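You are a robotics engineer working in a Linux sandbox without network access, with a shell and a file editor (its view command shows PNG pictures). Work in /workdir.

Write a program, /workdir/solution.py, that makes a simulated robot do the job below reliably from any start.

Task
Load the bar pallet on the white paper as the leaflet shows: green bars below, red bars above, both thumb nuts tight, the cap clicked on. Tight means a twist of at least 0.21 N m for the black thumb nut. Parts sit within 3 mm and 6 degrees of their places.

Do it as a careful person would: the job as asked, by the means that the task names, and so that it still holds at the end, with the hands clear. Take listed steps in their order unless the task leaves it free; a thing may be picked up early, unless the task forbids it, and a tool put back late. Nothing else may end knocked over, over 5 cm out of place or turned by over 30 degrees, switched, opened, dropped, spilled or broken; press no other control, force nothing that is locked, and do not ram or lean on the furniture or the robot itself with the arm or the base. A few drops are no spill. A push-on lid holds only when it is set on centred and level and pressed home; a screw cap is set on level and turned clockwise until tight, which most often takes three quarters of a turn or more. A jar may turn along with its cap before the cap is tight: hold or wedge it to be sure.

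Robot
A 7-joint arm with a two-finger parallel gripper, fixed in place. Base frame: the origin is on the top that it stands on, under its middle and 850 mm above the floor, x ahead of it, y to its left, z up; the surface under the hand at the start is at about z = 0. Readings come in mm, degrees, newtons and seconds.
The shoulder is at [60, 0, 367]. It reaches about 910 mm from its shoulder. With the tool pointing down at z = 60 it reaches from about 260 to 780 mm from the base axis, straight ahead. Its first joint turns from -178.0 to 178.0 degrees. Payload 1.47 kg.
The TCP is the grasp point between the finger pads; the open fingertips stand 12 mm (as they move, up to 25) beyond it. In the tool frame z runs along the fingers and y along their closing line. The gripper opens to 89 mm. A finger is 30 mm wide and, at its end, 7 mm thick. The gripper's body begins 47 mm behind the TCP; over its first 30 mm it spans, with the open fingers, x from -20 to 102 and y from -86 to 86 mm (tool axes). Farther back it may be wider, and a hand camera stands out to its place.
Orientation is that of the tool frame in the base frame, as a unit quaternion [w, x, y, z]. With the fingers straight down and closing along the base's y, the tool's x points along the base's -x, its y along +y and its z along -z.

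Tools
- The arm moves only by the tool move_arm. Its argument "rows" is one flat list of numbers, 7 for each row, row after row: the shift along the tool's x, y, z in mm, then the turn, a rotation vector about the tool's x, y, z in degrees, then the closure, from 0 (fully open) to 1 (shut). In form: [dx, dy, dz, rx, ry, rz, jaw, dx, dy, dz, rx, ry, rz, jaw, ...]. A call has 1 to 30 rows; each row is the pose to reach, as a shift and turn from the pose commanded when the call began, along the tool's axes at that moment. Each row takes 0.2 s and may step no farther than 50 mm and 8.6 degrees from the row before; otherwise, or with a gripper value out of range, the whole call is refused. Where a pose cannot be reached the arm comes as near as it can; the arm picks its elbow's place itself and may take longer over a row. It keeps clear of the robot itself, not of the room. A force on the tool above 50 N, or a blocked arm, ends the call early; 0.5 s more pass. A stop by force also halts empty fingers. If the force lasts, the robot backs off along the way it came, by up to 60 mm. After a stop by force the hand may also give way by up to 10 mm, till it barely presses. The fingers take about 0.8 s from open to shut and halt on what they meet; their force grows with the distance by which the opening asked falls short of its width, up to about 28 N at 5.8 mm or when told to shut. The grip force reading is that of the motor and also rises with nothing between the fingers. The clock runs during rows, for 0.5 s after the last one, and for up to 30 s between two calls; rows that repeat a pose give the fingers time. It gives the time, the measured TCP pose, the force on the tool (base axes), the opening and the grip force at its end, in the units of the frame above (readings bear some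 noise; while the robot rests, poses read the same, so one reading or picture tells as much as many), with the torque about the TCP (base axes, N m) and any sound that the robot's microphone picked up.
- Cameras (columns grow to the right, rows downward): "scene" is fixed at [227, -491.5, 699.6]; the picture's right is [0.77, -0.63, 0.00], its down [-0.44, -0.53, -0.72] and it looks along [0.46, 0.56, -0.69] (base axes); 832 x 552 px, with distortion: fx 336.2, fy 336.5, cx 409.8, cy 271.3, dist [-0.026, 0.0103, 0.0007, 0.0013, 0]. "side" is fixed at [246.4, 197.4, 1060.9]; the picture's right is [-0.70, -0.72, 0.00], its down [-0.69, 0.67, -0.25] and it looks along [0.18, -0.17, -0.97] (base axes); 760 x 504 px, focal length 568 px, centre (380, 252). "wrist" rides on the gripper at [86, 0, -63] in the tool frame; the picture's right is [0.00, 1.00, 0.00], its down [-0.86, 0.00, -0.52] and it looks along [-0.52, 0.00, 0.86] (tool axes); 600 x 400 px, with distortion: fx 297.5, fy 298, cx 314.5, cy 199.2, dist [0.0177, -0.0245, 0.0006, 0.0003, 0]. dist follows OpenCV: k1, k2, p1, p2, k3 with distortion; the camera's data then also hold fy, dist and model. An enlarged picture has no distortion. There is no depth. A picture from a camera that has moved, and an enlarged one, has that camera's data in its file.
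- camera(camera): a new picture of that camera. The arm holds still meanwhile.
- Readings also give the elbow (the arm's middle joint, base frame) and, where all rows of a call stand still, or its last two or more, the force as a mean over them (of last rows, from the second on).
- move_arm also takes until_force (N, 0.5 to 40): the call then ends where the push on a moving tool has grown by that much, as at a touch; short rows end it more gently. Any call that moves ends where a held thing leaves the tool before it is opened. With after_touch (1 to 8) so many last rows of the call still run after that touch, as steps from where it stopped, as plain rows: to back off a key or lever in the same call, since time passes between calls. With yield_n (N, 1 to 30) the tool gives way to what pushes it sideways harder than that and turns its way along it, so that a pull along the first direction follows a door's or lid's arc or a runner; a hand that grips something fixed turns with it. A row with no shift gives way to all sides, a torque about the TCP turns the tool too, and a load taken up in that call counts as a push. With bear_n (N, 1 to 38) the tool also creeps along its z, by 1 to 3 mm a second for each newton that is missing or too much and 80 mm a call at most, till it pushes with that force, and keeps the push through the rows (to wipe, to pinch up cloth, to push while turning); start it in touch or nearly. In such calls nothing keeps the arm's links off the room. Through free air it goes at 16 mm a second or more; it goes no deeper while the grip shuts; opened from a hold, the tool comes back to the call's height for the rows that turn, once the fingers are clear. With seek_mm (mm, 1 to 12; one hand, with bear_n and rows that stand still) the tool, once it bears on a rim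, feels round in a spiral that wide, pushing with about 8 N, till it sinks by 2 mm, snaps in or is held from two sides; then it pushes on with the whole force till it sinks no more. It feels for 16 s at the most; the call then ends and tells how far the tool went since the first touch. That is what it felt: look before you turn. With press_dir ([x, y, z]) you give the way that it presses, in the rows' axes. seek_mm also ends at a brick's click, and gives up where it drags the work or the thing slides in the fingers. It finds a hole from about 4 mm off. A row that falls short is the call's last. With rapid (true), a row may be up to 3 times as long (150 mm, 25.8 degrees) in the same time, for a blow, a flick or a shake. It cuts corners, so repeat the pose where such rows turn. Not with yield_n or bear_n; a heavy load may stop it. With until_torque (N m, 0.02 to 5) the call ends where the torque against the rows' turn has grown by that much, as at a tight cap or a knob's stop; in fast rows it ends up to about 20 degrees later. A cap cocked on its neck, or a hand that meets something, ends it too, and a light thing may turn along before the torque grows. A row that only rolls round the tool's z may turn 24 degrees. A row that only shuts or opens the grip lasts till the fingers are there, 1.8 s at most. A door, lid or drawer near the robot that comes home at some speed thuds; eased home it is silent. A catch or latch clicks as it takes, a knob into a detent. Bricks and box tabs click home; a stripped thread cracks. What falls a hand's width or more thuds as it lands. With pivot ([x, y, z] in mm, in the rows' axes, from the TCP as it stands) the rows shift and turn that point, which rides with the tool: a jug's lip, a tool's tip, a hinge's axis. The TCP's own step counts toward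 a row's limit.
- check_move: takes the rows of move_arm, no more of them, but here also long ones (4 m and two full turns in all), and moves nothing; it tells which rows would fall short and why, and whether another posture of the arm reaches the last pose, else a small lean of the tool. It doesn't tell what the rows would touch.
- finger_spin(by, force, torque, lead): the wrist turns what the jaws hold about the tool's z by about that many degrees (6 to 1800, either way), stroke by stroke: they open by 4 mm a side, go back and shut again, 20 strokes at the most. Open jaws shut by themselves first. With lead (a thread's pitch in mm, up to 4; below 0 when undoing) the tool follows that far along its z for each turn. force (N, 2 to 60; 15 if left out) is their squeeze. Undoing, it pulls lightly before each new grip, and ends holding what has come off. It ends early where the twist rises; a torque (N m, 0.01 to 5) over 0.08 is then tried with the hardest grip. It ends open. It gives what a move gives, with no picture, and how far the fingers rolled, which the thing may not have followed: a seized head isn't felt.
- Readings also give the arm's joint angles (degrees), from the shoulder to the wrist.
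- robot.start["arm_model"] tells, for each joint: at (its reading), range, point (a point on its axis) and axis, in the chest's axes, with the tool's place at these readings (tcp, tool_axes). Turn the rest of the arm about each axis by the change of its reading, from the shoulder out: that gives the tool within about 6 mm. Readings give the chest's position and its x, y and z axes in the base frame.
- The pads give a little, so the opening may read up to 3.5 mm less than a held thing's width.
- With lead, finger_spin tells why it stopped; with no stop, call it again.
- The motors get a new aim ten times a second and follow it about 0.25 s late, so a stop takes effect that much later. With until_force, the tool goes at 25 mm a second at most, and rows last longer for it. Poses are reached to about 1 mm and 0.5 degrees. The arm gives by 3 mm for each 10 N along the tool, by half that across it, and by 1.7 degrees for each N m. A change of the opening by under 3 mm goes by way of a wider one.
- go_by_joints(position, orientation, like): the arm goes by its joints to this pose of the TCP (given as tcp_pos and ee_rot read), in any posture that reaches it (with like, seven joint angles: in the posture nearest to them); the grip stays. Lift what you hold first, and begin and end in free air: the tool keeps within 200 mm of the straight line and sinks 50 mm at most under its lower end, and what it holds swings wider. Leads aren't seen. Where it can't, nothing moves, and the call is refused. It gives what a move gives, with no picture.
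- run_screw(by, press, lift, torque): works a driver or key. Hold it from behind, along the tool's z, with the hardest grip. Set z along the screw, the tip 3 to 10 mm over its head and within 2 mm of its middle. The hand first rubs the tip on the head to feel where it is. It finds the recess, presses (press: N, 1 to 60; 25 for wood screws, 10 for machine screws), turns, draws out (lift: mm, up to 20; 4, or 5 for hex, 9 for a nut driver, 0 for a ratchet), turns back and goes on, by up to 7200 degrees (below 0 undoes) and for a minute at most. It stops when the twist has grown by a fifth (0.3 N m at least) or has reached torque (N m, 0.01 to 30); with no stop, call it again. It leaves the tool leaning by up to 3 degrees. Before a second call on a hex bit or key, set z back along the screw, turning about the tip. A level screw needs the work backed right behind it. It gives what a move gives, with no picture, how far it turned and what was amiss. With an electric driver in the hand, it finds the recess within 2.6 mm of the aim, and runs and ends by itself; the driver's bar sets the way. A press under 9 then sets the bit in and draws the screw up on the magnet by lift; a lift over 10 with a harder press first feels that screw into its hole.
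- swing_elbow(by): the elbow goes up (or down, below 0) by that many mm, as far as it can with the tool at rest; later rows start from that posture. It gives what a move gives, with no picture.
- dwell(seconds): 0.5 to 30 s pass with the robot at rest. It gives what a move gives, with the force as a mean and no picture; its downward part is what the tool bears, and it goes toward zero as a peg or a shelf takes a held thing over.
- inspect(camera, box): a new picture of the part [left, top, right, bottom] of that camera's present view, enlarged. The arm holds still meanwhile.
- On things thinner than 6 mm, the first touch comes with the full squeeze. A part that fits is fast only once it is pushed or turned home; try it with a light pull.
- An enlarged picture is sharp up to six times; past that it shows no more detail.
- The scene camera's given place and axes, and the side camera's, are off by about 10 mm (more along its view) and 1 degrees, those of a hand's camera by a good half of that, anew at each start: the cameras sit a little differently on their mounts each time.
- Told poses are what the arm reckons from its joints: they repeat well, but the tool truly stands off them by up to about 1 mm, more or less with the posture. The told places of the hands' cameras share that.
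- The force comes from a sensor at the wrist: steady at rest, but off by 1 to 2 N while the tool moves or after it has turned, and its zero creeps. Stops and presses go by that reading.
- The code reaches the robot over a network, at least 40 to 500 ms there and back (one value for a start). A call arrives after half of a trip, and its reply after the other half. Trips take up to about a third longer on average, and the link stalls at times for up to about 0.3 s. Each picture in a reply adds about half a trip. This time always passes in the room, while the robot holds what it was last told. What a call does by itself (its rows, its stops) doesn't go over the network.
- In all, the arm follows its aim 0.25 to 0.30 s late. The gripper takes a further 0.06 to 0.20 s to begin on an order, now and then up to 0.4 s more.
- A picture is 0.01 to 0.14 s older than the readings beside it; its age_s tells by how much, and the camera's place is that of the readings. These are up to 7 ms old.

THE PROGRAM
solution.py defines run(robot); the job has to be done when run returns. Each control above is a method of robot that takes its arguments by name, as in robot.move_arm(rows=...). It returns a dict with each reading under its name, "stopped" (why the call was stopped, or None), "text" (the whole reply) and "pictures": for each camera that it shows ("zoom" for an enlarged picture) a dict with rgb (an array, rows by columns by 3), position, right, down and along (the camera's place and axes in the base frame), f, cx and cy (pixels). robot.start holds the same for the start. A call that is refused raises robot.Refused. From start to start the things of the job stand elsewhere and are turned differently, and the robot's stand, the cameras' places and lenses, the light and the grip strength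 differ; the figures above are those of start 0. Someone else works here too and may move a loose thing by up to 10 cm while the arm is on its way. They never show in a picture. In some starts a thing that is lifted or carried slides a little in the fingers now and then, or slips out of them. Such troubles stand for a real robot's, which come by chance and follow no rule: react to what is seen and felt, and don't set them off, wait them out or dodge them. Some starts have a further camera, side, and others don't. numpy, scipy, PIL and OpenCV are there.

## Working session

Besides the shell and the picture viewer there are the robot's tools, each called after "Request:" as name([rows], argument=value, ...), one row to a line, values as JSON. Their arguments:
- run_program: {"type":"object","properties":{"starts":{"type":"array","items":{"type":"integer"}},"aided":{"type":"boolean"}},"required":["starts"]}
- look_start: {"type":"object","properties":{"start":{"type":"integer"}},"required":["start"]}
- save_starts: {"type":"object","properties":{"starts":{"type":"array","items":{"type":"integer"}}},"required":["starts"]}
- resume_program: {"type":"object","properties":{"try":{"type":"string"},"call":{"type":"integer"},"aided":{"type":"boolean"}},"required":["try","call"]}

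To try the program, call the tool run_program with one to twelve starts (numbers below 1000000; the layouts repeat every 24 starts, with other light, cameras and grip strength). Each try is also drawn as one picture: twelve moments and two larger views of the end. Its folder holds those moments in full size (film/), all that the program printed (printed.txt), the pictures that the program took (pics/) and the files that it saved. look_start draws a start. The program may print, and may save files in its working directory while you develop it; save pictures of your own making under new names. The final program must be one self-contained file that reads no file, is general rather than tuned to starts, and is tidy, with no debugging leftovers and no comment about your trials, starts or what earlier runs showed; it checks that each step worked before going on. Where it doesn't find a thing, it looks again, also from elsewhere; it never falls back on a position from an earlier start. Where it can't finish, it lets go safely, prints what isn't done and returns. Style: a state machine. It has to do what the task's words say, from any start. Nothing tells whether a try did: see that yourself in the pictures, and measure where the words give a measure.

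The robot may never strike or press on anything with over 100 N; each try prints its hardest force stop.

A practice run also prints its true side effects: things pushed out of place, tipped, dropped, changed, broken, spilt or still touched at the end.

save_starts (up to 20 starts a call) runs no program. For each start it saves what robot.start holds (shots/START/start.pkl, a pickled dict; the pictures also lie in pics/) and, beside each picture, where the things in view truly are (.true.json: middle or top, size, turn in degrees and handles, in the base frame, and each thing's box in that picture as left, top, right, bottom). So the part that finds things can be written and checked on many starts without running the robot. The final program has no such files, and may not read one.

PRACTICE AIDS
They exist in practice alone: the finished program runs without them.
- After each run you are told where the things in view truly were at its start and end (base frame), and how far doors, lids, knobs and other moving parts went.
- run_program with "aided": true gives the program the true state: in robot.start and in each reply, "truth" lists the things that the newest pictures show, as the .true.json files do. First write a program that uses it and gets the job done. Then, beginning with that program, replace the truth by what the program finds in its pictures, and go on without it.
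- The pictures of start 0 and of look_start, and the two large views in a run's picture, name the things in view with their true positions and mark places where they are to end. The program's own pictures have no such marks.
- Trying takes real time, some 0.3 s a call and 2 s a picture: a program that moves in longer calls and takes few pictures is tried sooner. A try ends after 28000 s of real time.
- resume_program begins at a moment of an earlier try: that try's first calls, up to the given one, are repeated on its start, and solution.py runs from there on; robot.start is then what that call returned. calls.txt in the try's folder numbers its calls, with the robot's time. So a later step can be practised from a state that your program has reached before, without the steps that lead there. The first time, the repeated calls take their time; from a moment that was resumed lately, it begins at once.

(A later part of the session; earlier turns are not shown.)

```bash
cd /workdir; cat src/60_plan.py
```

```text
# ---------------------------------------------------------------- the work area and grasps

CRUISE = 165.0
# Per kind: width, opening to pick, opening to let go, and the height in the part at which the fingers aim.
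GRIP = {"green": (25, 38, 32, 0.5), "red": (25, 38, 32, 0.5), "divider": (50, 64, 58, -3.5),
        "strap": (50, 64, 58, -3.5), "nut": (32, 45, 41, 2.5), "cap": (20, 33, 28, 3.0),
        "pallet": (16, 60, 62, 6.0)}
EDGE_DEPTH = 40.0  # how far the fingers reach over the pallet's edge
LANDING = 35.0  # the pallet's tilt when its lower edge touches down
REGRIP_COST = 7.0  # of putting a part down to grip it anew
WOUND = -80.0  # the last joint's angle from which a nut's strokes have room
PIN_RADII = (218, 197, 218, 197, 218)  # the least distance from the base's axis at which each pin can be loaded
BULK = np.array([(104, 0, -66), (-68, 0, -110), (0, 62, -70), (0, -62, -70), (44, 0, -260), (-44, 0, -260)])


class Bench:
    """What is known of the work area."""

    def __init__(self, chain):
        self.chain = chain
        self.loose, self.pallet = [], None
        self.seated = []  # (kind, pin)
        self.area = chain.shoulder[None, :2].astype(np.float32)
        self.stations = []
        self.grounds, self.tray = [], None
        self.berth = None  # where the pallet is to be put, if it isn't to be loaded where it is
        self.home = None  # the place on the paper for a pallet that had tipped over

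    def widen(self, part):
        """Count the room above a part to the area in which the hand may work."""
        self.area = cv2.convexHull(np.vstack([self.area, part.corners[:, :2]]).astype(np.float32))[:, 0]

    def beyond(self, point):
        """How far a point lies outside the area."""
        return -cv2.pointPolygonTest(self.area, (float(point[0]), float(point[1])), True)

    def open_air(self, point):
        """The nearest place in which the hand, with all that it holds, can be turned freely."""
        a, b = self.stations[0], self.stations[-1]
        way = (b - a) * (1, 1, 0)
        spine = a + way * np.clip((point - a) @ way / max(way @ way, 1.0), 0, 1)
        aside = (point - spine) * (1, 1, 0)
        point = point - aside + unit(aside) * min(np.linalg.norm(aside), 100)
        return self.chain.within(point, 290, 640)

    def seat(self, kind, pin):
        return self.pallet.pose @ seat_on_pallet(kind, pin)

    def stack(self):
        return [Part(kind, self.seat(kind, pin)) for kind, pin in self.seated]

    def cover(self):
        return [part.corners for part in self.stack()]

    def in_stack(self, part):
        """Whether a sighting is only that of something already seated."""
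        if part.kind == "pallet":
            return False
        return any(kind == part.kind and gap(self.seat(kind, pin), part.pose) < (20 if kind in ROUND else 45)
                   and (kind in ROUND or abs(self.seat(kind, pin)[:3, 0] @ part.pose[:3, 0]) > 0.98)
                   for kind, pin in self.seated)

    def way_out(self, part):
        """The shift, away from the base, that brings a part out from under the robot's plate."""
        away = heading(self.chain.bearing(part.middle))
        for distance in range(0, 160, 10):
            points = (part.points + distance * away)[:, :2]
            if not ((points > PLATE[0, :2] - 10) & (points < PLATE[1, :2] + 10)).all(1).any():
                break
        return distance * away

    def next_step(self):
        """The kind of part that the leaflet asks for next and the pins still free for it."""
        for kind, _, pins in LEAFLET:
            free = [pin for pin in pins if (kind, pin) not in self.seated]
            if free:
                return kind, free
        return None, []

    def obstacles(self, but=None):
        parts = [part for part in [self.pallet] + self.loose + self.stack() if part and part is not but]
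        return np.vstack(STAND + [part.points for part in parts])

    def risk(self, tools, opening, points):
        """A cost for passing through tool poses; infinite where the hand doesn't fit or reach."""
        out = max(self.beyond(point) for tool in tools for point in carry(tool, BULK))
        room = min(hand_clearance(pose, opening, points) for pose in along(tools)) if out < 100 else 0
        cost = max(out - 45, 0) / 12 + max(5 - room, 0) / 2
        for tool in tools:
            joints = self.chain.posture(tool) if room > 1.2 else None
            if joints is None:
                return np.inf
            strain = (joints[3] - 172, abs(joints[4]) - 12, 6 - joints[5], abs(joints[6]) - 158)
            cost += np.maximum(strain, 0) @ (1 / 8, 1 / 25, 1 / 10, 1 / 10)
        return cost

    def beside(self, tool):
        """A pose next to one over the pallet, from which the camera sees the pins past a held plate."""
        sides = [shifted(tool, side * self.pallet.pose[:3, 1] + 10 * UP) for side in (70, -70)]
        return min(sides, key=lambda side: (self.chain.posture(side) is None, gap(side, self.open_air(side[:3, 3]))))

    def placing(self, kind, held, pins, points, enough=0.3):
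        """The cheapest (cost, pin, tool pose) that sets a held part on the pallet."""
        if kind in PLATES:
            points = points[points[:, 2] > self.seat(kind, pins[0])[2, 3] - 2]
        options = []
        for pin in pins:
            for spin in range(0, 360, 30) if kind in ROUND else (0,):
                tool = self.seat(kind, pin) @ flat(0, 0, 0, spin) @ inverse(held)
                wrung = abs(wrap(self.chain.bearing(tool[:3, 3]) - yaw_of(tool)) - (WOUND if kind == "nut" else 0))
                options.append((max(wrung - 150, 0) / 10 + wrung / (120 if kind in ROUND else 900), pin, tool))
        best = (np.inf, None, None)
        for cost, pin, tool in sorted(options, key=lambda option: option[0]):
            if cost + enough >= best[0]:
                break
            cost += self.risk([tool, hover_over(tool, kind, held)], GRIP[kind][2], points)
            if cost < best[0]:
                best = (cost, pin, tool)
        return best

    def plan(self, part, hand, barred, beat=np.inf):
        """The cheapest (cost, grasp) for a part. One that can't go straight on to a pin costs more."""
        kind, pins = part.kind, self.next_step()[1]
        points, everything = self.obstacles(part), self.obstacles()
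        best = (beat, None)
        for cost, grasp in grasps(part):
            if cost + 0.2 >= best[0]:
                break
            tool = part.pose @ grasp
            hover = backed_off(tool)
            cost += 0 if alike(hover, hand, 25, 12) else 0.4
            direct = square(kind, grasp) and self.berth is None
            cost += 0 if direct else REGRIP_COST
            if (cost >= best[0] or any(alike(tool, other, 12, 7) for other in barred)
                    or hand_lowest(tool, GRIP[kind][0])[1] < part.corners[:, 2].min() + 9):
                continue
            cost += self.risk([tool, hover], GRIP[kind][1], points)
            if cost < best[0] and direct:
                cost += min(self.placing(kind, inverse(grasp), pins, everything)[0], REGRIP_COST)
            if cost < best[0]:
                best = (cost, grasp)
        return best

    def tipped(self):
        return tilt_of(self.pallet.pose) > 30

    def propped(self):
        return PROPPED < tilt_of(self.pallet.pose) <= 30

    def leeway(self, middles, yaw):
        """By how much a pallet with its middle at these places is clear of the stand and within the hand's reach."""
        pose, middles = flat(0, 0, 0, yaw), middles[..., None, :2]
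        radii = np.linalg.norm(middles + carry(pose, PINS)[:, :2] - self.chain.shoulder[:2], axis=-1)
        bulk = [(x, y, 0) for x in np.linspace(-96, 96, 13) for y in (-53, 53)]
        if self.tipped():
            landing = hinged(self.edge_side(), LANDING) @ self.edge_side()
            bulk += [(x, y, 0) for x in (-113, 113) for y in range(-42, 43, 14)] + list(carry(landing, np.add(PINS, 20 * UP)))
        bulk = middles + carry(pose, bulk)[:, :2]
        outside = np.linalg.norm(np.maximum(np.maximum(PLATE[0, :2] - bulk, bulk - PLATE[1, :2]), 0), axis=-1)
        return np.min([(radii - PIN_RADII).min(-1), 690 - radii.max(-1), 4 * outside.min(-1) - 16], 0)

    def ground_costs(self, grid, doubt):
        """For a grid of points on the table: what it costs to cover each, and whether a loose part lies there."""
        room, sight, white = np.stack([ground.at(grid) for ground in self.grounds], 1)
        free, seen = room > 5, (sight > 9).any(0)
        white, count = (cv2.GaussianBlur(layer.sum(0, dtype=float), (0, 0), 6) for layer in (white * free, free))
        white = white / np.maximum(count, 1e-9)
        near = np.linalg.norm(grid - grid.mean((0, 1)), axis=2) < 150
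        grey = np.clip(np.percentile(white[near], 80) - white, 0, 0.3)
        cost, taken = ~free.any(0) * np.where(seen, 1 / 8, doubt) + grey / 300, np.zeros(grey.shape)

        def hull(points):
            return cv2.convexHull(((points - grid[0, 0])[:, :2] / 4).round().astype(np.int32))

        for part in self.loose:
            cv2.fillConvexPoly(taken, hull(part.corners), 1)
            if part.kind not in ROUND and part.corners[:, 2].min() > 2.5:  # it lies on a tray or a board
                cv2.polylines(cost, [hull(part.corners)], True, 1 / 8, 7)
        if self.propped():
            under = carry(self.pallet.pose, skin((-113, -65, 0), (113, 65, 0), 8))
            cv2.fillConvexPoly(cost, hull(under[under[:, 2] > np.percentile(under[:, 2], 85)]), 1 / 8)
        if self.tray is not None:
            cost += ramp(np.abs(carry(inverse(self.tray), grid)).max(2) - TRAY_HALF, 10, -2) ** 2
        return cost, taken

    def berths(self, near, farthest, at_once=False):
        """Poses in which the pallet can be loaded, best first: on free, white ground and near a pose.

        Unless it is to go there at once, loose parts may lie there and it must have room to spare.
        """
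        grid = ground_grid(near[:2, 3], farthest + 160)
        doubt, clearing, spare = (1 / 600, 99, -2) if at_once else (1 / 3000, 0.8, 8)
        layers, inner, core = self.ground_costs(grid, doubt), np.s_[40:-40, 40:-40], np.s_[farthest // 4:-farthest // 4]
        away, options = np.linalg.norm((grid - near[:3, 3])[inner][..., :2], axis=2), []
        for change in range(-180, 180, 6):
            yaw = yaw_of(near) + change
            footprint = (np.abs(carry(inverse(flat(*near[:2, 3], 0, yaw)), grid[core, core])) < (120, 73, 1)).all(2)
            cost, taken = (cv2.filter2D(layer, -1, footprint.astype(float))[inner] for layer in layers)
            cost += clearing * (taken > 0.5) + (away + 2 * abs(change)) / (120 if self.tipped() else 40)
            cost[away > farthest] = 99
            short = 8 - self.leeway(grid[inner][cost < 18], yaw)
            cost[cost < 18] += np.where(short > 8 - spare, 99, np.maximum(short, 0) / 5)
            best = (cost < 18) & (cost <= cv2.erode(cost, np.ones((7, 7))))
            options += [(value, flat(*middle, yaw)) for value, middle in zip(cost[best], grid[inner][best])]
        return [pose for _, pose in sorted(options, key=lambda option: option[0])]

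    def lying_at(self, pose, margin):
        """The loose parts within a margin of the room that the pallet takes at a pose."""
        half = np.add(HALF["pallet"][:2], margin)
        return [part for part in self.loose if (np.abs(carry(inverse(pose), part.points)[:, :2]) < half).all(1).any()]

    def raising(self):
        """Tool poses that take the tipped pallet by its upper edge, stand it on the lower one and lift it."""
        pose = self.pallet.pose @ self.edge_side()
        over, points = tilt_of(pose) - 90, self.obstacles()
        best = (np.inf, None)
        for lean, spin in itertools.product(np.linspace(over, 0, 9), (0, 180)):
            way = [hinged(pose, -over * share, PALLET_TOP) @ at_edge((over - lean) * (1 - share), spin)
                   for share in np.linspace(0, 1, 11)]
            way.append(hand_down(self.chain.within(way[-1][:3, 3] * (1, 1, 0) + 230 * UP, 280, 600), yaw_of(way[-1])))
            cost = (over - lean) / 12 + self.risk([way[0] @ frame((0, 0, -70)), way[0]], GRIP["pallet"][1], points)
            cost += self.risk([way[5], way[-2], way[-1]], GRIP["pallet"][0], self.obstacles(self.pallet))
            if cost < best[0]:
                best = (cost, way)
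        return best[1]

    def edge_side(self):
        """The turn of the pallet's frame that brings the tipped pallet's upper edge to its -y side."""
        return flat(0, 0, 0, 180 * (self.pallet.pose[2, 1] > 0.3))

    def edge_grip(self, spin):
        """The tipped pallet's pose in a hand that holds its upper edge."""
        return inverse(self.edge_side() @ at_edge(0, spin))

    def laying(self, berth, held):
        """Tool poses that lay the pallet on a berth: above it, with the lower edge down, and slid out from under it.

        The lower finger stays shallow as it slides out, or it would push the pallet and the paper away.
        """
        base = berth @ self.edge_side()
        tool, outward = hinged(base, LANDING) @ self.edge_side() @ inverse(held), -base[:3, 1]
        return shifted(tool, 35 * outward + 42 * UP), tool, shifted(tool, 52 * outward - 9 * UP)

    def can_lay(self, berth, held, but=()):
        points = np.vstack(STAND + [part.points for part in self.loose if part not in but])
        return self.risk(self.laying(berth, held), GRIP["pallet"][2], points) < 6

    def over_pin(self, tool):
        return frame(self.chain.within(tool[:3, 3] + 90 * UP, 235, 680), tool[:3, :3])

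    def pin_grip(self, berth):
        """In the pallet's frame, a tool pose at the middle pin that has room both here and on a berth, or None."""
        x, y, _ = PINS[2]
        tips = max([55.0] + [part.corners[:, 2].max() - self.pallet.middle[2] + 3 for part in self.stack()])
        points = np.vstack(STAND + [part.points for part in self.loose])
        grips = [hand_down((x, y, tips + tip_reach(10)), yaw) for yaw in (0, 180)]
        costs = [self.risk([self.over_pin(self.pallet.pose @ grip), self.pallet.pose @ grip, berth @ grip], 36, points)
                 for grip in grips]
        return grips[np.argmin(costs)] if min(costs) < np.inf else None

    def find_berth(self):
        """Where the pallet has to be put before it is loaded; None if it can stay."""
        pose = self.pallet.pose
        if self.tipped():
            self.home = next((berth for berth in self.berths(pose, 160) for spin in (0, 180)
                              if self.can_lay(berth, self.edge_grip(spin), self.lying_at(berth, 14))), None)
            return self.home
        leeway = self.leeway(self.pallet.middle, yaw_of(pose))
        if self.seated:
            if leeway > -4 or self.next_step()[0] in ROUND:
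                return None
        elif self.home is not None and gap(self.home, pose) > 50:
            pose = self.home
        elif leeway > 2 and not self.propped():
            return None
        return next((berth for berth in self.berths(pose, 120)[:20] if self.pin_grip(berth) is not None), None)

    def resting_places(self, kind, held, grounds):
        """Tool poses that put a held part down on free ground in easy reach, best first."""
        points, rest = self.obstacles(), put_down(kind, held)
        if self.berth is not None:
            points = np.vstack([points, carry(self.berth, skin((-135, -100, 0), (135, 100, 0), 10))])
        length, width, _ = HALF[kind]
        spine = np.outer(np.linspace(-1, 1, 9), (length - width, 0, 0))
        options = []
        for radius, bearing in itertools.product(range(270, 660, 20), range(-120, 121, 3)):
            spot = self.chain.shoulder + radius * heading(bearing)
            out = max(self.beyond(spot), 0)
            for spin in range(0, 360, 45) if out < 70 else ():
                pose = flat(spot[0], spot[1], 0, bearing + spin)
                room = np.max([ground.at(carry(pose, spine))[0] for ground in grounds], 0).min() - width
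                if room > 6 + out / 2:
                    options.append((max(35 - room, 0) / 6 + abs(radius - 430) / 80 + out / 25, pose))
        places = []
        for cost, pose in sorted(options, key=lambda option: option[0])[:600]:
            nearest = (np.abs(carry(inverse(pose), points))[:, :2] - (length, width)).max(1).min()
            if nearest > 16 and len(places) < 40:
                cost += self.risk([pose @ rest, backed_off(pose @ rest)], GRIP[kind][1], points)
                places += [(cost, pose @ rest)] * bool(cost < np.inf)
        return [tool for _, tool in sorted(places, key=lambda place: place[0])]


def put_down(kind, held):
    """The tool pose that rests a held part on the origin, as nearly upright as the hand can lean."""
    axis, opening = held[:3, 2], GRIP[kind][1]
    for lean in np.arange(min(180 - tilt_of(held), 50), -4, -4):
        tool = hand_down((0, 0, 0), 0) @ frame(rotation=turn(lean * unit(np.cross(axis, -UP))))
        part = Part(kind, tool @ held)
        tips, body = hand_lowest(tool, opening)
        lowest = min(part.corners[:, 2].min(), tips)
        if body > lowest + 9:
            break
    return inverse(flat(*part.middle[:2], lowest, 0 if kind in ROUND else yaw_of(part.pose))) @ tool


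def hinged(pose, tilt, level=0.0):
    """The pallet turned about the long edge on its +y side, at a level above its underside."""
    return pose @ frame((0, 65, level), turn((-tilt, 0, 0))) @ frame((0, -65, -level))


def at_edge(askew, spin):
    """In the pallet's frame, the tool that grips its -y edge with the fingers at an angle to it."""
    width = GRIP["pallet"][0]
    return (frame((0, -65, 0), turn((askew - 90, 0, 0)))
            @ flat(0, 0.4 * askew - width / 2, EDGE_DEPTH - tip_reach(width), spin))


def along(tools, spacing=14):
    """Poses on the straight ways between tool poses."""
    poses = [tools[0]]
    for a, b in zip(tools, tools[1:]):
        count = int(np.linalg.norm(b[:3, 3] - a[:3, 3]) / spacing) + 1
        poses += [shifted(a, (b[:3, 3] - a[:3, 3]) * k / count) for k in range(1, count + 1)]
    return poses


def backed_off(tool):
    """A tool pose drawn back along the fingers up to the cruising height."""
    return tool @ frame((0, 0, min((CRUISE - tool[2, 3]) / tool[2, 2], -60)))


def hover_over(tool, kind, held):
    """A tool pose raised till the held part is clear above the pins."""
    lowest = Part(kind, tool @ held).corners[:, 2].min()
    return shifted(tool, UP * (PINS[0][2] + (30 if kind in ROUND else 16) - lowest))


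def square(kind, grasp):
    """Whether a part held like this can be put on a pin without a new grip.

    A bar that is held far from its hole jams on the pin.
    """
    lean, pads = 180 - tilt_of(grasp), carry(grasp, (0, 0, 19))
    if kind in BARS and abs(pads[0] - BAR_HOLE) > 28:
        return False
    return abs(grasp[2, 1]) < 0.07 and lean < (3.5 if kind in ROUND else 32)


@functools.lru_cache(maxsize=None)
def ways_to_grip(kind):
    """Tool poses in the part's frame, and what each costs wherever the part lies."""
    width, opening, _, tip = GRIP[kind]
    if kind in BARS:
        options = itertools.product((0, 180), (0, 8, -8, 16, -16, 24, -24, 34, -34), (0, 10, -10, 18, -18),
                                    (14, 24, 4, 34, -6, -22, -36))
    elif kind in PLATES:
        options = itertools.product((0, 180), (0, 7, -7, 14, -14, 21, -21, 28, -28), (0,), range(-40, 41, 10))
    else:
        options = itertools.product(range(0, 360, 15), range(-180, 180, 10), (0,), (0,))
    poses, costs = [], []
    for spin, pitch, roll, offset in options:
        rotation = hand_down((0, 0, 0), spin)[:3, :3] @ turn((0, pitch, 0)) @ turn((roll, 0, 0))
        sag = 15 * abs(rotation[2, 0]) + (opening / 2 + 7) * abs(rotation[2, 1])
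        height = tip if kind in ROUND else max(tip, sag - (8 if kind in BARS else 5))
        poses.append(frame((offset, 0, height), rotation) @ frame((0, 0, -tip_reach(width))))
        costs.append(abs(pitch) / (6 if kind in ROUND else 16) + abs(roll) / 3
                     + abs(offset - (BAR_HOLE if kind in BARS else 0)) / 14)
    return np.array(poses), np.array(costs)


def grasps(part):
    """(cost, tool pose in the part's frame), cheapest first, with the fingertips above what the part lies on."""
    width, opening, _, tip = GRIP[part.kind]
    poses, costs = ways_to_grip(part.kind)
    level = np.degrees(np.arctan2(part.pose[2, 1], part.pose[2, 0])) if part.kind in ROUND else 0
    tools = part.pose @ flat(0, 0, 0, level) @ poses
    slope, roll, down = np.abs(tools[:, 2, 0]), np.abs(tools[:, 2, 1]), np.clip(-tools[:, 2, 2], 1e-3, 1)
    room = tools[:, 2] @ (0, 0, tip_reach(width), 1) - (opening / 2 + 7) * roll - part.corners[:, 2].min()
    lean = np.degrees(np.arccos(down))
    if part.kind in ROUND:
        # A leaning finger takes the part with its lower corner.
        aside = np.clip(15 - (room - 1.5 - 4 * down) / np.maximum(slope, 1e-3), 0, 10)
        depth = np.minimum(4, (room - 1.5 - (15 - aside) * slope) / down)
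        tools[:, :3, 3] += (aside * np.sign(tools[:, 2, 0]))[:, None] * tools[:, :3, 0] + depth[:, None] * tools[:, :3, 2]
        costs, fits = costs + (lean / 42) ** 2 + aside / 12 + (4 - depth) / 4, (lean < 56) & (depth > 0.3)
    else:
        short = np.maximum(15 * slope - room + (-1.5 if part.kind in PLATES else 1), 0)
        tools[:, 2, 3] += short
        costs, fits = costs + lean / 16 + short, (lean < 48) & (short < 5)
    costs = costs + 8 * roll
    return [(costs[k], inverse(part.pose) @ tools[k]) for k in np.argsort(costs) if fits[k]]
```

```bash
cd /workdir; cat src/40_detect.py
```

```text
# ---------------------------------------------------------------- finding parts

CELL = 2.0
PROPPED = 1.2  # the tilt from which the pallet is taken to rest on something
REST_HEIGHT = {"green": 14.5, "red": 14.5, "divider": 20.0, "strap": 20.0, "nut": 10.0, "cap": 11.0, "pallet": 0.0}


class Overhead:
    """A picture redrawn from above on one level, as far as the arm reaches."""

    def __init__(self, view, level):
        self.view, self.level = view, level
        border = np.mgrid[0:view.width:9j, 0:view.height:9j].reshape(2, -1).T
        spots = np.clip(view.on_level(border, level)[:, :2], (-200, -900), (960, 900))
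        self.low = spots.min(0)
        x, y = (np.arange(a, b + CELL, CELL) for a, b in zip(self.low, spots.max(0)))
        grid = np.stack([*np.meshgrid(x, y), np.full((len(y), len(x)), level)], -1)
        self.pixels = view.project(grid)
        self.known = (view.inside(self.pixels) & (view.lookup(view.blocked, self.pixels) == 0)
                      & ((grid - view.eye) @ view.pose[:3, 2] > 30))
        blur = 0.4 * CELL * view.scale(view.on_level([view.centre], level)[0])
        rgb = cv2.GaussianBlur(view.rgb, (0, 0), blur) if blur > 0.6 else view.rgb
        self.rgb = cv2.remap(rgb, self.pixels.astype(np.float32), None, cv2.INTER_LINEAR)

    def place(self, column, row):
        return np.array([*(self.low + CELL * np.array([column, row])), self.level])

    def stencil(self, kind, pose, spot, border):
        """Weights that average inside a part's outline, and in a border round it."""
        corners = carry(pose, SHAPE[kind].corners)
        slant = (spot - self.view.eye)[:2] / (self.view.eye[2] - self.level)
        shadow = (corners[:, :2] + (corners[:, 2:] - corners[:, 2].mean()) * slant) / CELL
        half = int(np.abs(shadow).max() + border / CELL + 3)
        inner = np.zeros((2 * half + 1,) * 2, np.uint8)
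        cv2.fillConvexPoly(inner, cv2.convexHull((16 * (shadow + half)).astype(np.int32)), 1, shift=4)
        away = cv2.distanceTransform(1 - inner, cv2.DIST_L2, 3) * CELL
        ring = (away > 2) & (away <= 2 + border)
        return (inner / inner.sum()).astype(np.float32), (ring / ring.sum()).astype(np.float32)

    def matches(self, kind, look, least, yaws, border=6, lie=np.eye(4)):
        """Poses where `look` (0 to 1) fills a part's outline and stops there, best first."""
        look = np.where(self.known, look, 0).astype(np.float32)
        unknown = (~self.known).astype(np.float32)
        area = 4 * HALF[kind][0] * HALF[kind][1] / CELL ** 2
        pad, found = int(HALF[kind][0] / CELL) + 8, []
        _, _, stats, middles = cv2.connectedComponentsWithStats((look > 0.5).astype(np.uint8))
        for (left, top, width, height, size), middle in zip(stats[1:], middles[1:]):
            if size < 0.3 * area:
                continue
            window = np.s_[max(top - pad, 0):top + height + pad, max(left - pad, 0):left + width + pad]
            scores = []
            for yaw in yaws:
                inner, ring = self.stencil(kind, flat(0, 0, 0, yaw) @ lie, self.place(*middle), border)
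                scores.append(cv2.filter2D(look[window] + 0.4 * unknown[window], -1, inner - ring))
            best, which = np.max(scores, 0), np.argmax(scores, 0)
            peak = (best >= cv2.dilate(best, np.ones((9, 9)))) & (best > least)
            for row, column in np.argwhere(peak):
                x, y, _ = self.place(column + window[1].start, row + window[0].start)
                found.append((best[row, column], flat(x, y, REST_HEIGHT[kind], yaws[which[row, column]]) @ lie))
        poses = []
        for _, pose in sorted(found, key=lambda match: -match[0]):
            if not any(overlap(kind, pose, other) for other in poses):
                poses.append(pose)
        return poses


@functools.lru_cache(maxsize=3)
def overhead(view, level):
    return Overhead(view, level)


def overlap(kind, a, b):
    """Whether two poses of a kind of part claim the same room."""
    return bool((np.abs(carry(inverse(a), b[:3, 3])[:2]) < 1.6 * np.array(HALF[kind][:2])).all())


def ramp(value, low, high):
    return np.clip((value - low) / (high - low), 0, 1)


def darkness(chart, width):
    """How much darker each place is than what lies round it, for things up to a width."""
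    light = np.log(chart.rgb.max(2) + 8)
    cells = int(width / CELL) | 1
    brush = cv2.getStructuringElement(cv2.MORPH_ELLIPSE if cells < 40 else cv2.MORPH_RECT, (cells, cells))
    return cv2.morphologyEx(np.where(chart.known, light, 0), cv2.MORPH_CLOSE, brush) - light


def guess_plates(view, kind):
    """Poses where five dark spots stand like the pallet's pins."""
    chart = overhead(view, REST_HEIGHT[kind] + 4)
    holes = cv2.morphologyEx(np.where(chart.known, darkness(chart, 18), 0), cv2.MORPH_OPEN, np.ones((2, 2)))
    holes = cv2.GaussianBlur(holes, (0, 0), 1.3)
    around = cv2.medianBlur(np.clip(chart.rgb[::2, ::2], 0, 255).astype(np.uint8), 7).astype(np.float32)
    yellow = cue(around, "yellow")
    suits = yellow > 0.3 if kind == "divider" else (yellow < 0.25) & (np.ptp(around, axis=2) < 0.35 * around.max(2))
    spots = np.argwhere((holes >= cv2.dilate(holes, np.ones((7, 7)))) & (holes > 0.1))
    spots = spots[suits[spots[:, 0] // 2, spots[:, 1] // 2]]
    spots = spots[np.argsort(-holes[tuple(spots.T)])[:400]] @ (1j, 1)
    pattern = np.array([x + 1j * y for x, y, _ in PINS]) / CELL
    way = (spots[None] - spots[:, None]) / (pattern[4] - pattern[0])
    first, last = np.nonzero(np.abs(np.abs(way) - 1) < 0.05)
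    places = spots[first, None] + way[first, last, None] * (pattern - pattern[0])
    misses = np.abs(places[:, 1:4, None] - spots).min(2, initial=99).max(1) * CELL
    poses = []
    for k in np.argsort(misses)[:8]:
        middle = places[k, 0] - way[first[k], last[k]] * pattern[0]
        pose = flat(*chart.place(middle.real, middle.imag)[:2], REST_HEIGHT[kind],
                    np.angle(way[first[k], last[k]], deg=True))
        if misses[k] < 4.5 and not any(overlap(kind, pose, other) for other in poses):
            poses.append(pose)
    return poses


def guess(view, kind):
    """Likely poses of a kind of part in a picture."""
    if kind in PLATES:
        return guess_plates(view, kind)
    chart = overhead(view, REST_HEIGHT[kind] if kind in BARS else 9.0)
    if kind in BARS:
        return chart.matches(kind, ramp(cue(chart.rgb, kind), 0.08, 0.2), 0.5, np.arange(0, 180, 6))
    if kind == "cap":
        return chart.matches(kind, ramp(cue(chart.rgb, "blue"), 0.12, 0.28), 0.45, [0])
    if kind == "nut":
        grey = ramp(np.ptp(chart.rgb, axis=2), 45, 25)
        look = (grey * ramp(darkness(chart, 56), 0.2, 0.55)).astype(np.float32)
        filled = cv2.morphologyEx(look, cv2.MORPH_CLOSE, cv2.getStructuringElement(cv2.MORPH_ELLIPSE, (13, 13)))
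        poses = chart.matches(kind, look, 0.45, [0], 5)[:5]
        return poses + [pose for pose in chart.matches(kind, (2 * filled + look) / 3, 0.3, [0], 5)
                        if not any(overlap(kind, pose, other) for other in poses)]
    loaded = np.max([cue(chart.rgb, name) for name in ("red", "green", "yellow")], 0)
    look = np.maximum(ramp(darkness(chart, 170), 0.5, 0.9), 0.45 * ramp(loaded, 0.2, 0.3))
    return chart.matches(kind, look, 0.45, np.arange(0, 180, 5), 12)[:3]


def colours_at(view, pose, points):
    """Colours of the visible ones among points of a part."""
    world = carry(pose, points)
    return view.lookup(view.rgb, view.project(world)[view.sees(world)])


def hole_contrast(view, pose, middle, radius):
    """How far the colour inside a hole's rim differs from that round it."""
    inside, around = (colours_at(view, pose, drum(*middle[:2], [(r * radius, middle[2]) for r in radii], 10))
                      for radii in ((0.3, 0.65), (1.45, 1.75)))
    if min(len(inside), len(around)) < 8:
        return 0.0
    around = np.median(around, 0)
    return float(np.median(np.linalg.norm(inside - around, axis=1)) / (np.linalg.norm(around) + 20))


def half_turn(pose):
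    return pose @ flat(0, 0, 0, 180)


def upside_down(part):
    return part.pose @ frame((0, 0, 5 if part.kind == "nut" else 0), turn((180, 0, 0)))


def right_way_round(part, views, slack, cover=()):
    """Of a part whose outline looks the same from both ends, the way round that its holes or pins show."""
    if part.kind in PLATES:
        return part
    other = upside_down(part) if part.kind in ROUND else half_turn(part.pose)
    both = [fit(part.kind, pose, views, slack, 2.5, cover=cover) for pose in (part.pose, other)]
    if part.kind not in BARS:
        return max(both, key=lambda p: p.score)
    return max(both, key=lambda p: sum(hole_contrast(view, p.pose, (BAR_HOLE, 0, 12.5), 5.4) for view in views))


def fit_level(kind, pose, views, cover=()):
    slack = (8, 8, 2.5, 0.2, 0.2, 5) if kind == "pallet" else (6, 6, 2.5, 0.7, 0.7, 0.1 if kind in ROUND else 5)
    return right_way_round(fit(kind, pose, views, slack, 7, cover=cover), views, slack, cover)


def fit_askew(part, views, cover=()):
    """The part, or a better fit in which it leans on something or lies on top of it."""
    kind, sight = part.kind, unit(views[0].eye - part.middle)
    level = flat(*part.middle, yaw_of(part.pose) if kind not in ROUND else 0)
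    if kind in ROUND:
        tilts = [(2, tilt * heading(yaw)) for tilt in (14, 40, 90, 135) for yaw in range(0, 360, 45)]
        tilts += [(lift, (tilt, 0, 0)) for lift in (0, 25, 50, 75) for tilt in (0, 180)]
    else:
        tilts = [(lift + abs(pitch), (roll, pitch, 0)) for lift in (0, 12, 26, 44)
                 for roll, pitch in ((0, 0), (0, 13), (0, -13), (20, 0), (-20, 0))]
    slack = (6, 6, 8, 12, 12, 12) if kind in ROUND else (6, 6, 8, 8, 8, 5)
    starts = [part.pose] + [shifted(level @ frame(rotation=turn(tilt)), sight * lift / sight[2]) for lift, tilt in tilts]
    best = max((fit(kind, pose, views, slack, 5, cover=cover) for pose in starts), key=lambda p: p.score)
    best = right_way_round(fit(kind, best.pose, views, slack, 4, cover=cover), views, slack, cover)
    return best if best.score > part.score + 0.15 * abs(best.score) else part


def fit_propped(pallet):
    """The pallet, or a better fit in which a corner or a side of it rests on something."""
    askew = fit("pallet", pallet.pose, pallet.views, (4, 4, 5, 4, 4, 2), 6)
    return askew if tilt_of(askew.pose) > PROPPED and askew.score > 1.25 * abs(pallet.score) else pallet


def find_tipped_pallet(views):
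    """The pallet where it has tipped over a long edge on to the tips of its pins, or None."""
    slack, starts = (8, 8, 6, 6, 6, 6), []
    for view in views:
        chart = overhead(view, TIPPED[2, 3])
        for pose in chart.matches("pallet", ramp(darkness(chart, 190), 0.5, 0.9), 0.5, np.arange(0, 360, 8), 12, TIPPED)[:2]:
            starts += [pose, flat(*pose[:2, 3], 0, yaw_of(pose) + 180) @ TIPPED]
    rough = [fit("pallet", pose, views, slack, 16) for pose in starts]
    rough += [fit("pallet", part.pose @ frame((x, 0, 0)), views, slack, 12)
              for part in sorted(rough, key=lambda p: -p.score)[:2] for x in (-40, -20, 20, 40)]
    fine = [fit("pallet", pose, views, slack, 5) for part in sorted(rough, key=lambda p: -p.score)[:3]
            for pose in (part.pose, half_turn(part.pose))]
    return max((part for part in fine if part.share > 0.6 and part.agreed > 0.4), key=lambda p: p.score, default=None)


def detect(view, kinds, cover=()):
    return [fit_level(kind, pose, [view], cover) for kind in kinds for pose in guess(view, kind)[:8]]


def rough_mount(seen):
    """Correct the hand camera's mount till sightings of the same parts from different places coincide."""
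    seen = [part for part in seen if part.views]
    if not seen:
        return
    mount, first = seen[0].views[0].mount, seen[0].views[0].mount.copy()
    pixels = [part.views[0].project(part.middle) for part in seen]
    slack = np.array([5, 5, 5, 0.6, 0.6, 0.6])

    def places(change):
        mount[:] = first @ frame(slack[:3] * change[:3], turn(slack[3:] * change[3:]))
        return np.array([part.views[0].on_level(spot, REST_HEIGHT[part.kind])[0] for part, spot in zip(seen, pixels)])

    told = places(np.zeros(6))
    moves = np.stack([places(step) - told for step in np.eye(6)], -1)[:, :2]
    pairs = [(i, j) for (i, a), (j, b) in itertools.combinations(enumerate(seen), 2)
             if a.kind == b.kind and min(a.share, b.share) > 0.7 and a.views[0] is not b.views[0]
             and gap(told[i], told[j]) < 60 and (a.kind in ROUND or abs(a.pose[:3, 0] @ b.pose[:3, 0]) > 0.99)]
    misses = np.array([(told[i] - told[j])[:2] for i, j in pairs]).reshape(-1, 2)
    slopes = np.array([moves[i] - moves[j] for i, j in pairs]).reshape(-1, 2, 6)

    def solved(weights):
        return -np.linalg.solve(np.einsum("p,pki,pkj->ij", weights, slopes, slopes) + 4 * np.eye(6),
                                np.einsum("p,pki,pk->i", weights, slopes, misses))

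    def agreement(change, width):
        return 1 / (1 + np.square((misses + slopes @ change) / width).sum(1)) ** 2

    change = max([np.zeros(6)] + [solved(one) for one in np.eye(len(pairs))],
                 key=lambda c: agreement(c, 6).sum() - c @ c / 20)
    for width in (10, 8, 6, 5, 4):
        change = solved(agreement(change, width))
    for part, place in zip(seen, places(change)):
        part.pose = frame(place, part.pose[:3, :3])


class Ground:
    """The table as one picture shows it, where the solids in `cover` don't hide it.

    A thing shows by its colour or by the dark line at its foot; a shadow or a sheet of paper doesn't.
    """

    def __init__(self, view, cover):
        chart, near = Overhead(view, 0.0), np.ones((3, 3))
        light = cv2.GaussianBlur(np.log(chart.rgb + 16), (0, 0), 1.0)
        grey = light.mean(2)
        edges = ((cv2.morphologyEx(light - grey[..., None], cv2.MORPH_GRADIENT, near).max(2) > 0.1)
                 | (cv2.morphologyEx(grey, cv2.MORPH_GRADIENT, near) > 0.6)
                 | (cv2.morphologyEx(grey, cv2.MORPH_BLACKHAT, np.ones((5, 5))) > 0.05))
        seen = chart.known & (view.lookup(view.heights(cover), chart.pixels) <= 0)
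        room, sight = (CELL * cv2.distanceTransform(np.pad(mask, 1).astype(np.uint8), cv2.DIST_L2, 3)
                       for mask in (seen & ~edges, seen))
        self.low, self.layers = chart.low, np.array([room, sight, np.pad(light.min(2), 1)])

    def at(self, points):
        """For points: the distance to a thing or an unseen place, that to an unseen place, and the whiteness."""
        cells = np.clip(((points[..., :2] - self.low) / CELL + 1.5).astype(int), 0, np.array(self.layers.shape[:0:-1]) - 1)
        return self.layers[:, cells[..., 1], cells[..., 0]]


def ground_grid(middle, half):
    """Points on the table, 4 mm apart."""
    ticks = np.arange(-half, half + 1.0, 4)
    return np.stack([*np.meshgrid(middle[0] + ticks, middle[1] + ticks), np.zeros((len(ticks),) * 2)], -1)


def find_tray(grounds, near):
    """The pose of the bars' tray, whose rim may be hidden in part, or None."""
    grid, options = ground_grid(near, 360), []
    room, sight, _ = np.stack([ground.at(grid) for ground in grounds], 1)
    marked = ((sight > 9).any(0) & ~(room > 5).any(0)).astype(float)
    for yaw in range(0, 90, 2):
        off = np.abs(np.abs(carry(flat(0, 0, 0, -yaw), ground_grid((0, 0), 212))).max(2) - TRAY_HALF + 2)
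        rim, beside = off < 4, np.abs(off - 18) < 5
        score = cv2.filter2D(marked, -1, rim / rim.sum() - beside / beside.sum(), borderType=cv2.BORDER_CONSTANT)
        options.append((score.max(), flat(*grid.reshape(-1, 3)[score.argmax()], yaw)))
    score, pose = max(options, key=lambda option: option[0])
    return pose if score > 0.31 else None
```

```bash
cd /workdir; cat src/00_head.py src/10_geometry.py src/20_parts.py; cat build.sh; cat ex/debug.py
```

```text
import collections
import enum
import functools
import itertools

import cv2
import numpy as np
from scipy.spatial.transform import Rotation

# ---------------------------------------------------------------- geometry

UP = np.array([0.0, 0.0, 1.0])


def unit(v):
    return v / np.maximum(np.linalg.norm(v, axis=-1, keepdims=True), 1e-9)


def turn(degrees):
    """Rotation matrix of a rotation vector in degrees."""
    return cv2.Rodrigues(np.radians(np.asarray(degrees, float)))[0]


def turn_of(rotation):
    return Rotation.from_matrix(rotation[:3, :3]).as_rotvec(degrees=True)


def frame(position=(0, 0, 0), rotation=None):
    pose = np.eye(4)
    pose[:3, 3] = position
    if rotation is not None:
        pose[:3, :3] = rotation
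    return pose


def flat(x, y, z, yaw):
    """Pose of a thing that lies level."""
    return frame((x, y, z), turn((0, 0, yaw)))


def hand_down(position, yaw):
    """Tool pose with the fingers down and the camera side towards `yaw`."""
    return frame(position, turn((0, 0, yaw)) @ np.diag([1.0, -1.0, -1.0]))


def inverse(pose):
    return frame(-pose[:3, :3].T @ pose[:3, 3], pose[:3, :3].T)


def carry(pose, points):
    return np.asarray(points, float) @ pose[:3, :3].T + pose[:3, 3]


def shifted(pose, shift):
    return frame(pose[:3, 3] + shift, pose[:3, :3])


def yaw_of(pose):
    return np.degrees(np.arctan2(pose[1, 0], pose[0, 0]))


def tilt_of(pose):
    return np.degrees(np.arccos(np.clip(pose[2, 2], -1, 1)))


def wrap(degrees):
    return (degrees + 180) % 360 - 180


def gap(a, b):
    """Distance seen from above between two points or poses."""
    a, b = (np.asarray(v)[:2, 3] if np.shape(v) == (4, 4) else np.asarray(v)[:2] for v in (a, b))
    return float(np.linalg.norm(a - b))


def alike(a, b, millimetres, degrees):
    change = inverse(a) @ b
    return np.linalg.norm(change[:3, 3]) < millimetres and np.linalg.norm(turn_of(change)) < degrees


def heading(yaw):
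    return np.array([np.cos(np.radians(yaw)), np.sin(np.radians(yaw)), 0.0])


def block(low, high, bevel=0.0):
    """Corners of a box with bevelled edges."""
    middle, half = (np.add(low, high) / 2, np.subtract(high, low) / 2)
    signs = np.array(list(itertools.product((-1, 1), repeat=3)))
    if not bevel:
        return middle + signs * half
    return np.vstack([middle + signs * (half - bevel * (1 - axis)) for axis in np.eye(3)])


def drum(x, y, levels, sides=24):
    """Corners of an upright solid of revolution; levels are (radius, height)."""
    angle = np.arange(sides) * 2 * np.pi / sides
    return np.vstack([np.c_[x + r * np.cos(angle), y + r * np.sin(angle), np.full(sides, z)]
                      for r, z in levels])

# ---------------------------------------------------------------- the parts and the hand

# Every part has its origin in its middle and its holes along z. A bar's x points to its hole.
# The pallet's origin is under its middle; pins 0, 2 and 4 stand on its +y side.
PINS = [(41.0 * (k - 2), 14.0 * (-1) ** k, top) for k, top in enumerate((92.0, 78.0, 88.0, 78.0, 92.0))]
BAR_HOLE = 14.0
PALLET_TOP = 12.0
HALF = {"green": (52.5, 12.5, 12.5), "red": (52.5, 12.5, 12.5), "divider": (110.0, 25.0, 4.0),
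        "strap": (110.0, 25.0, 4.0), "nut": (15.7, 15.7, 8.0), "cap": (10.0, 10.0, 9.0),
        "pallet": (113.0, 65.0, 6.0)}
TRAY_HALF = 135.0  # the tray for the bars is square
TIPPED = frame((0, 0, 61), turn((-123, 0, 0)))  # how the pallet lies when it has fallen on to its pins
BARS, PLATES, ROUND = ("green", "red"), ("divider", "strap"), ("nut", "cap")
# The leaflet's steps: part, height of its underside on the pallet, pins.
LEAFLET = [("green", 12.0, (0, 1, 2, 3, 4)), ("divider", 37.0, (2,)), ("red", 45.0, (0, 1, 2, 3, 4)),
           ("strap", 70.0, (2,)), ("nut", 78.0, (0, 4)), ("cap", 78.0, (2,))]


class Shape:
    """A part as the camera sees it: convex solids, round rims and the creases between faces."""

    def __init__(self, solids, rims=(), creases=(), corners=None):
        self.solids = solids    # (corners, the cue that is stronger inside the outline)
        self.rims = rims        # (middle, outward normal, radius, cue)
        self.creases = creases  # (both ends, the normals of both faces)
        self.corners = solids[0][0] if corners is None else corners


def box_creases(half):
    faces = np.vstack([np.eye(3), -np.eye(3)])
    return [(half * (a + b + np.outer((1, -1), np.cross(a, b))), np.array([a, b]))
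            for a, b in itertools.combinations(faces, 2) if a @ b == 0]


def make_shape(kind):
    half = np.array(HALF[kind])
    if kind in BARS:
        normals = np.array([UP, -UP, (0, 1, 0), (0, -1, 0)])
        rims = [((BAR_HOLE, 0, 0) + 12.5 * n, n, 5.4, "hole") for n in normals]
        return Shape([(block(-half, half, 1.6), kind)], rims, box_creases(half - 1.0))
    if kind in PLATES:
        rims = [((x, y, 0) + 4 * n, n, 5.5, "hole") for x, y, _ in PINS for n in (UP, -UP)]
        return Shape([(block(-half, half), "yellow" if kind == "divider" else "any")], rims, box_creases(half))
    if kind == "nut":
        knob = drum(0, 0, [(15.7, -3), (15.7, 8)], 48)
        rims = [(8 * UP, UP, 5.1, "any"), (8 * UP, UP, 15.7, "any"),
                (-8 * UP, -UP, 5.1, "hole"), (-8 * UP, -UP, 11.0, "any"), (-3 * UP, -UP, 15.7, "any")]
        return Shape([(knob, "dark")], rims, corners=np.vstack([knob, drum(0, 0, [(11, -8)])]))
    if kind == "cap":
        return Shape([(drum(0, 0, [(10, -9), (10, 7.4), (8.4, 9)]), "blue")], [(-9 * UP, -UP, 5.2, "hole")])
    pins = [(drum(x, y, [(5, top - 22), (5, top - 2.5), (3.6, top)], 16), "any") for x, y, top in PINS]
    return Shape([(block((-113, -65, 0), (113, 65, PALLET_TOP), 1.5), "dark")] + pins)


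def skin(low, high, spacing):
    """Points on the faces of a box."""
    ticks = [np.linspace(a, b, int(np.ceil((b - a) / spacing)) + 1) for a, b in zip(low, high)]
    grid = np.stack(np.meshgrid(*ticks), -1).reshape(-1, 3)
    return grid[(np.isclose(grid, low) | np.isclose(grid, high)).any(1)]


def make_skin(kind):
    half = np.array(HALF[kind])
    if kind in ROUND:
        return drum(0, 0, [(r * half[0], z * half[2]) for r in (0.5, 1) for z in (-1, 0, 1)], 16)
    if kind == "pallet":
        pins = [drum(x, y, [(5, z) for z in np.arange(top, PALLET_TOP, -5)], 8) for x, y, top in PINS]
        return np.vstack(pins + [skin((-113, -65, 0), (113, 65, PALLET_TOP + 4), 8)])
    return skin(-half, half, 6)


SHAPE = {kind: make_shape(kind) for kind in HALF}
SKIN = {kind: make_skin(kind) for kind in HALF}
# From close by a bar's bevels show as double lines and its ends gleam, so only its outline counts.
HELD_SHAPE = {**SHAPE, **dict.fromkeys(BARS, Shape([(SHAPE["red"].corners, "any")], SHAPE["red"].rims))}


def seat_on_pallet(kind, pin):
    """Where a part belongs, in the pallet's frame."""
    x, y, _ = PINS[pin]
    z = next(level for name, level, _ in LEAFLET if name == kind) + HALF[kind][2]
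    if kind in BARS:
        return flat(x, 0, z, 90 * np.sign(y))
    return flat(0, 0, z, 0) if kind in PLATES else flat(x, y, z, 0)


def loaded_shape(seated):
    """The pallet and the parts on it as one shape."""
    solids, creases = list(SHAPE["pallet"].solids), []
    for kind, pin in seated:
        seat = seat_on_pallet(kind, pin)
        solids += [(carry(seat, corners), name) for corners, name in SHAPE[kind].solids]
        creases += [(carry(seat, ends), normals @ seat[:3, :3].T) for ends, normals in SHAPE[kind].creases]
    return Shape(solids, creases=creases)


class Part:
    """A part at a pose.

    `share` is how much of its outline lies on edges in the best view, `agreed` the mean of that over
    the views, and `score` the count of outline points on an edge less a penalty for the others.
    """

    def __init__(self, kind, pose, shape=None):
        self.kind, self.pose, self.shape = kind, pose, shape or SHAPE[kind]
        self.share = self.agreed = self.score = 0.0
        self.views = []

    @property
    def middle(self):
        return self.pose[:3, 3]

    @property
    def corners(self):
        return carry(self.pose, SHAPE[self.kind].corners)

    @property
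    def points(self):
        return carry(self.pose, SKIN[self.kind])


FULL_OPENING = 88.8
CAMERA_IN_TOOL = np.array([86.0, 0.0, -63.0])


def tip_reach(opening):
    """How far the fingertips stand beyond the TCP."""
    return np.sqrt(55.0 ** 2 - (opening / 2 - 9) ** 2) - 30.0


def finger_boxes(opening):
    """Both fingers with their links as (low, high) corners in the tool frame."""
    tip, inner = tip_reach(opening), opening / 2
    one = [((-15, inner, tip - 20), (15, inner + 7, tip)), ((-16, inner, tip - 38), (16, inner + 13, tip - 20)),
           ((-16, inner, tip - 50), (16, inner + 22, tip - 38)), ((-16, inner, tip - 70), (16, inner + 34, tip - 50))]
    return one + [((a[0], -b[1], a[2]), (b[0], -a[1], b[2])) for a, b in one]


def hand_boxes(opening):
    wide = max(55.0, opening / 2 + 42)
    return np.array(finger_boxes(opening) + [
        ((-10, -wide, -100), (10, wide, -45)), ((-22, -55, -75), (22, 55, -47)),
        ((-32, -58, -110), (32, 58, -75)), ((-44, -58, -210), (44, 58, -110)),
        ((-68, -26, -145), (-30, 26, -82)), ((66, -17, -86), (104, 17, -46)), ((30, -8, -125), (80, 8, -70))], float)


def hand_clearance(tool, opening, points):
    """Least distance from the hand to the points; below zero where it would hit one."""
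    local = carry(inverse(tool), points)
    local = local[(np.abs(local - (18, 0, -92)) < (125, 125, 158)).all(1)]
    if not len(local):
        return 40.0
    boxes = hand_boxes(opening)
    outside = np.maximum(boxes[:, 0, None] - local, local - boxes[:, 1, None])
    return float(min(40.0, (np.linalg.norm(np.maximum(outside, 0), axis=2) + np.minimum(outside.max(2), 0)).min()))


def hand_lowest(tool, opening):
    """Heights of the lowest point of the fingertips and of the rest of the hand."""
    heights = [carry(tool, block(*box))[:, 2].min() for box in hand_boxes(opening)]
    return min(heights[0], heights[4]), min(heights[1:4] + heights[5:])


# The robot's own plate and foot.
PLATE = np.array([(-135, -132, 74), (141, 212, 101)])
STAND = [skin(*PLATE, 10), drum(60, 0, [(64, z) for z in range(105, 300, 10)], 36)]

#!/bin/bash
cd /workdir; for f in src/*.py; do cat $f; echo; done | cat -s > /dev/null
if [ "$1" = final ]; then cat src/*.py > solution.py; else cat src/*.py ex/debug.py $@ > solution.py; fi
python3 -c "import ast;ast.parse(open('/workdir/solution.py').read())" && wc -l solution.py

# ---- development log (not part of the final program)
import pickle as _pk, time as _time
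np.set_printoptions(suppress=True,precision=1,linewidth=200)
_LOG=open('log.txt','w'); _N=[0]; _VIEWS=[]
def L(*a): print(' '.join(map(str,a)).replace('np.float64',''),file=_LOG,flush=True)
def P6(T): return np.r_[T[:3,3],turn_of(T)].round(1)
def PD(T): return '%s y%.1f t%.1f'%(T[:3,3].round(1),yaw_of(T),min(tilt_of(T),180-tilt_of(T)))
class _Spy:
    def __init__(s,r): s.r=r; s.start=r.start; s.Refused=r.Refused; s.pic=0
    def __getattr__(s,n):
        f=getattr(s.r,n)
        def g(**k):
            try: r=f(**k)
            except s.r.Refused as e: L('   #',_N[0],n,'REFUSED',str(e)[:150]); raise
            _N[0]+=1
            if n in('camera','inspect'): L('   #%d'%_N[0],n,k); return r
            if n=='check_move':
                if 'every row' not in r['text']: L('   #%d'%_N[0],'check',r['text'][:200])
                return r
            if n=='dwell': return r
            if n=='move_arm' and len(k['rows'])==210 and len(k)==1: k=dict(k,wig=1)
            kk={a:b for a,b in k.items() if a not in('rows','position','orientation','like','press_dir')}
            extra={a:b for a,b in r.items() if not a.startswith('stopped') and a not in('stopped','text','t','tcp_pos','ee_rot','force','torque','opening','grip_force','joint angles','elbow','chest position','chest axes','pictures','truth','stops so far','mean force',"joints allow a turn about the tool's z of")}
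            L('   #%d %.0fs'%(_N[0],r['t']),n[:6],np.array(r['tcp_pos']),'F',np.array(r['force']),'o',r['opening'],kk or '',np.array(r['joint angles']).round().astype(int) if n in('go_by_joints','finger_spin') else '',('STOP '+r['stopped'].replace('the force on the tool changed by as much as was asked; the commanded pose now lies on the ro','touch')[:70]) if r['stopped'] else '',extra or '')
            return r
        return g
def _wrap(name):
    full='on_'+name if name.upper() in State.__members__ else name
    f=getattr(Job,full)
    def g(self,*a,**k):
        if name.upper() in State.__members__: L(name.upper(),self.target.kind if self.target else '')
        t=_time.process_time(); r=f(self,*a,**k)
        b=self.bench
        if name=='survey':
            L('  mount',P6(self.arm.mount).tolist(),'pallet',b.pallet and (PD(b.pallet.pose),round(b.pallet.share,2),round(b.pallet.score)))
            for p in b.loose: L('   ',p.kind,PD(p.pose),round(p.share,2),round(p.agreed,2))
        if name in('choose','approach') and r in(State.APPROACH,State.PICK) and self.target and self.grasp is not None: L('  target',self.target.kind,PD(self.target.pose),round(self.target.share,2),'tool',PD(self.target.pose@self.grasp),'cpu %.1f'%(_time.process_time()-t))
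        if name in('choose','lay') and b.berth is not None: L('  berth',PD(b.berth),'pallet',PD(b.pallet.pose),'cpu %.1f'%(_time.process_time()-t))
        if name=='see_held' and r: L('  held',P6(self.held@hand_down((0,0,0),0 if self.held[0,0]>0 else 180)) if self.target.kind not in ROUND else (self.held[:3,3].round(1),self.held[:3,2].round(3).tolist()),round(r.share,2))
        if name=='see_pallet': L('  pallet',r,PD(b.pallet.pose),round(b.pallet.share,2))
        if name=='align' and r is State.INSERT: L('  pin',self.pin,'goal',PD(self.goal))
        if name=='see_on_pin': L('  on pin',r and round(r.middle[2]-b.seat(self.target.kind,self.pin)[2,3],1),r and (round(r.share,2),carry(inverse(b.seat(self.target.kind,self.pin)),r.middle)[:2].round(1).tolist()))
        if name=='check':
            _pk.dump(dict(mount=self.arm.mount,bench={k:[(p.kind,p.pose,p.share) for p in v] if k=='loose' else (v.kind,v.pose,v.share) if k=='pallet' else v for k,v in vars(b).items() if k not in('chain','grounds')}),open('state%d.pkl'%_N[0],'wb'))
        return r
    setattr(Job,full,g)
for _n in [s.name.lower() for s in State if s.name!='END']+['see_held','see_pallet','see_on_pin']: _wrap(_n)
_look=Arm.look
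def _look2(self,box=None):
    v=_look(self,box); _VIEWS.append((_N[0],v.tool,v.opening,v.mount.copy())); _pk.dump(_VIEWS,open('views.pkl','wb')); return v
Arm.look=_look2
_run=run
def run(robot):
    try: _run(_Spy(robot))
    except Exception:
        import traceback; L(traceback.format_exc()); raise
```

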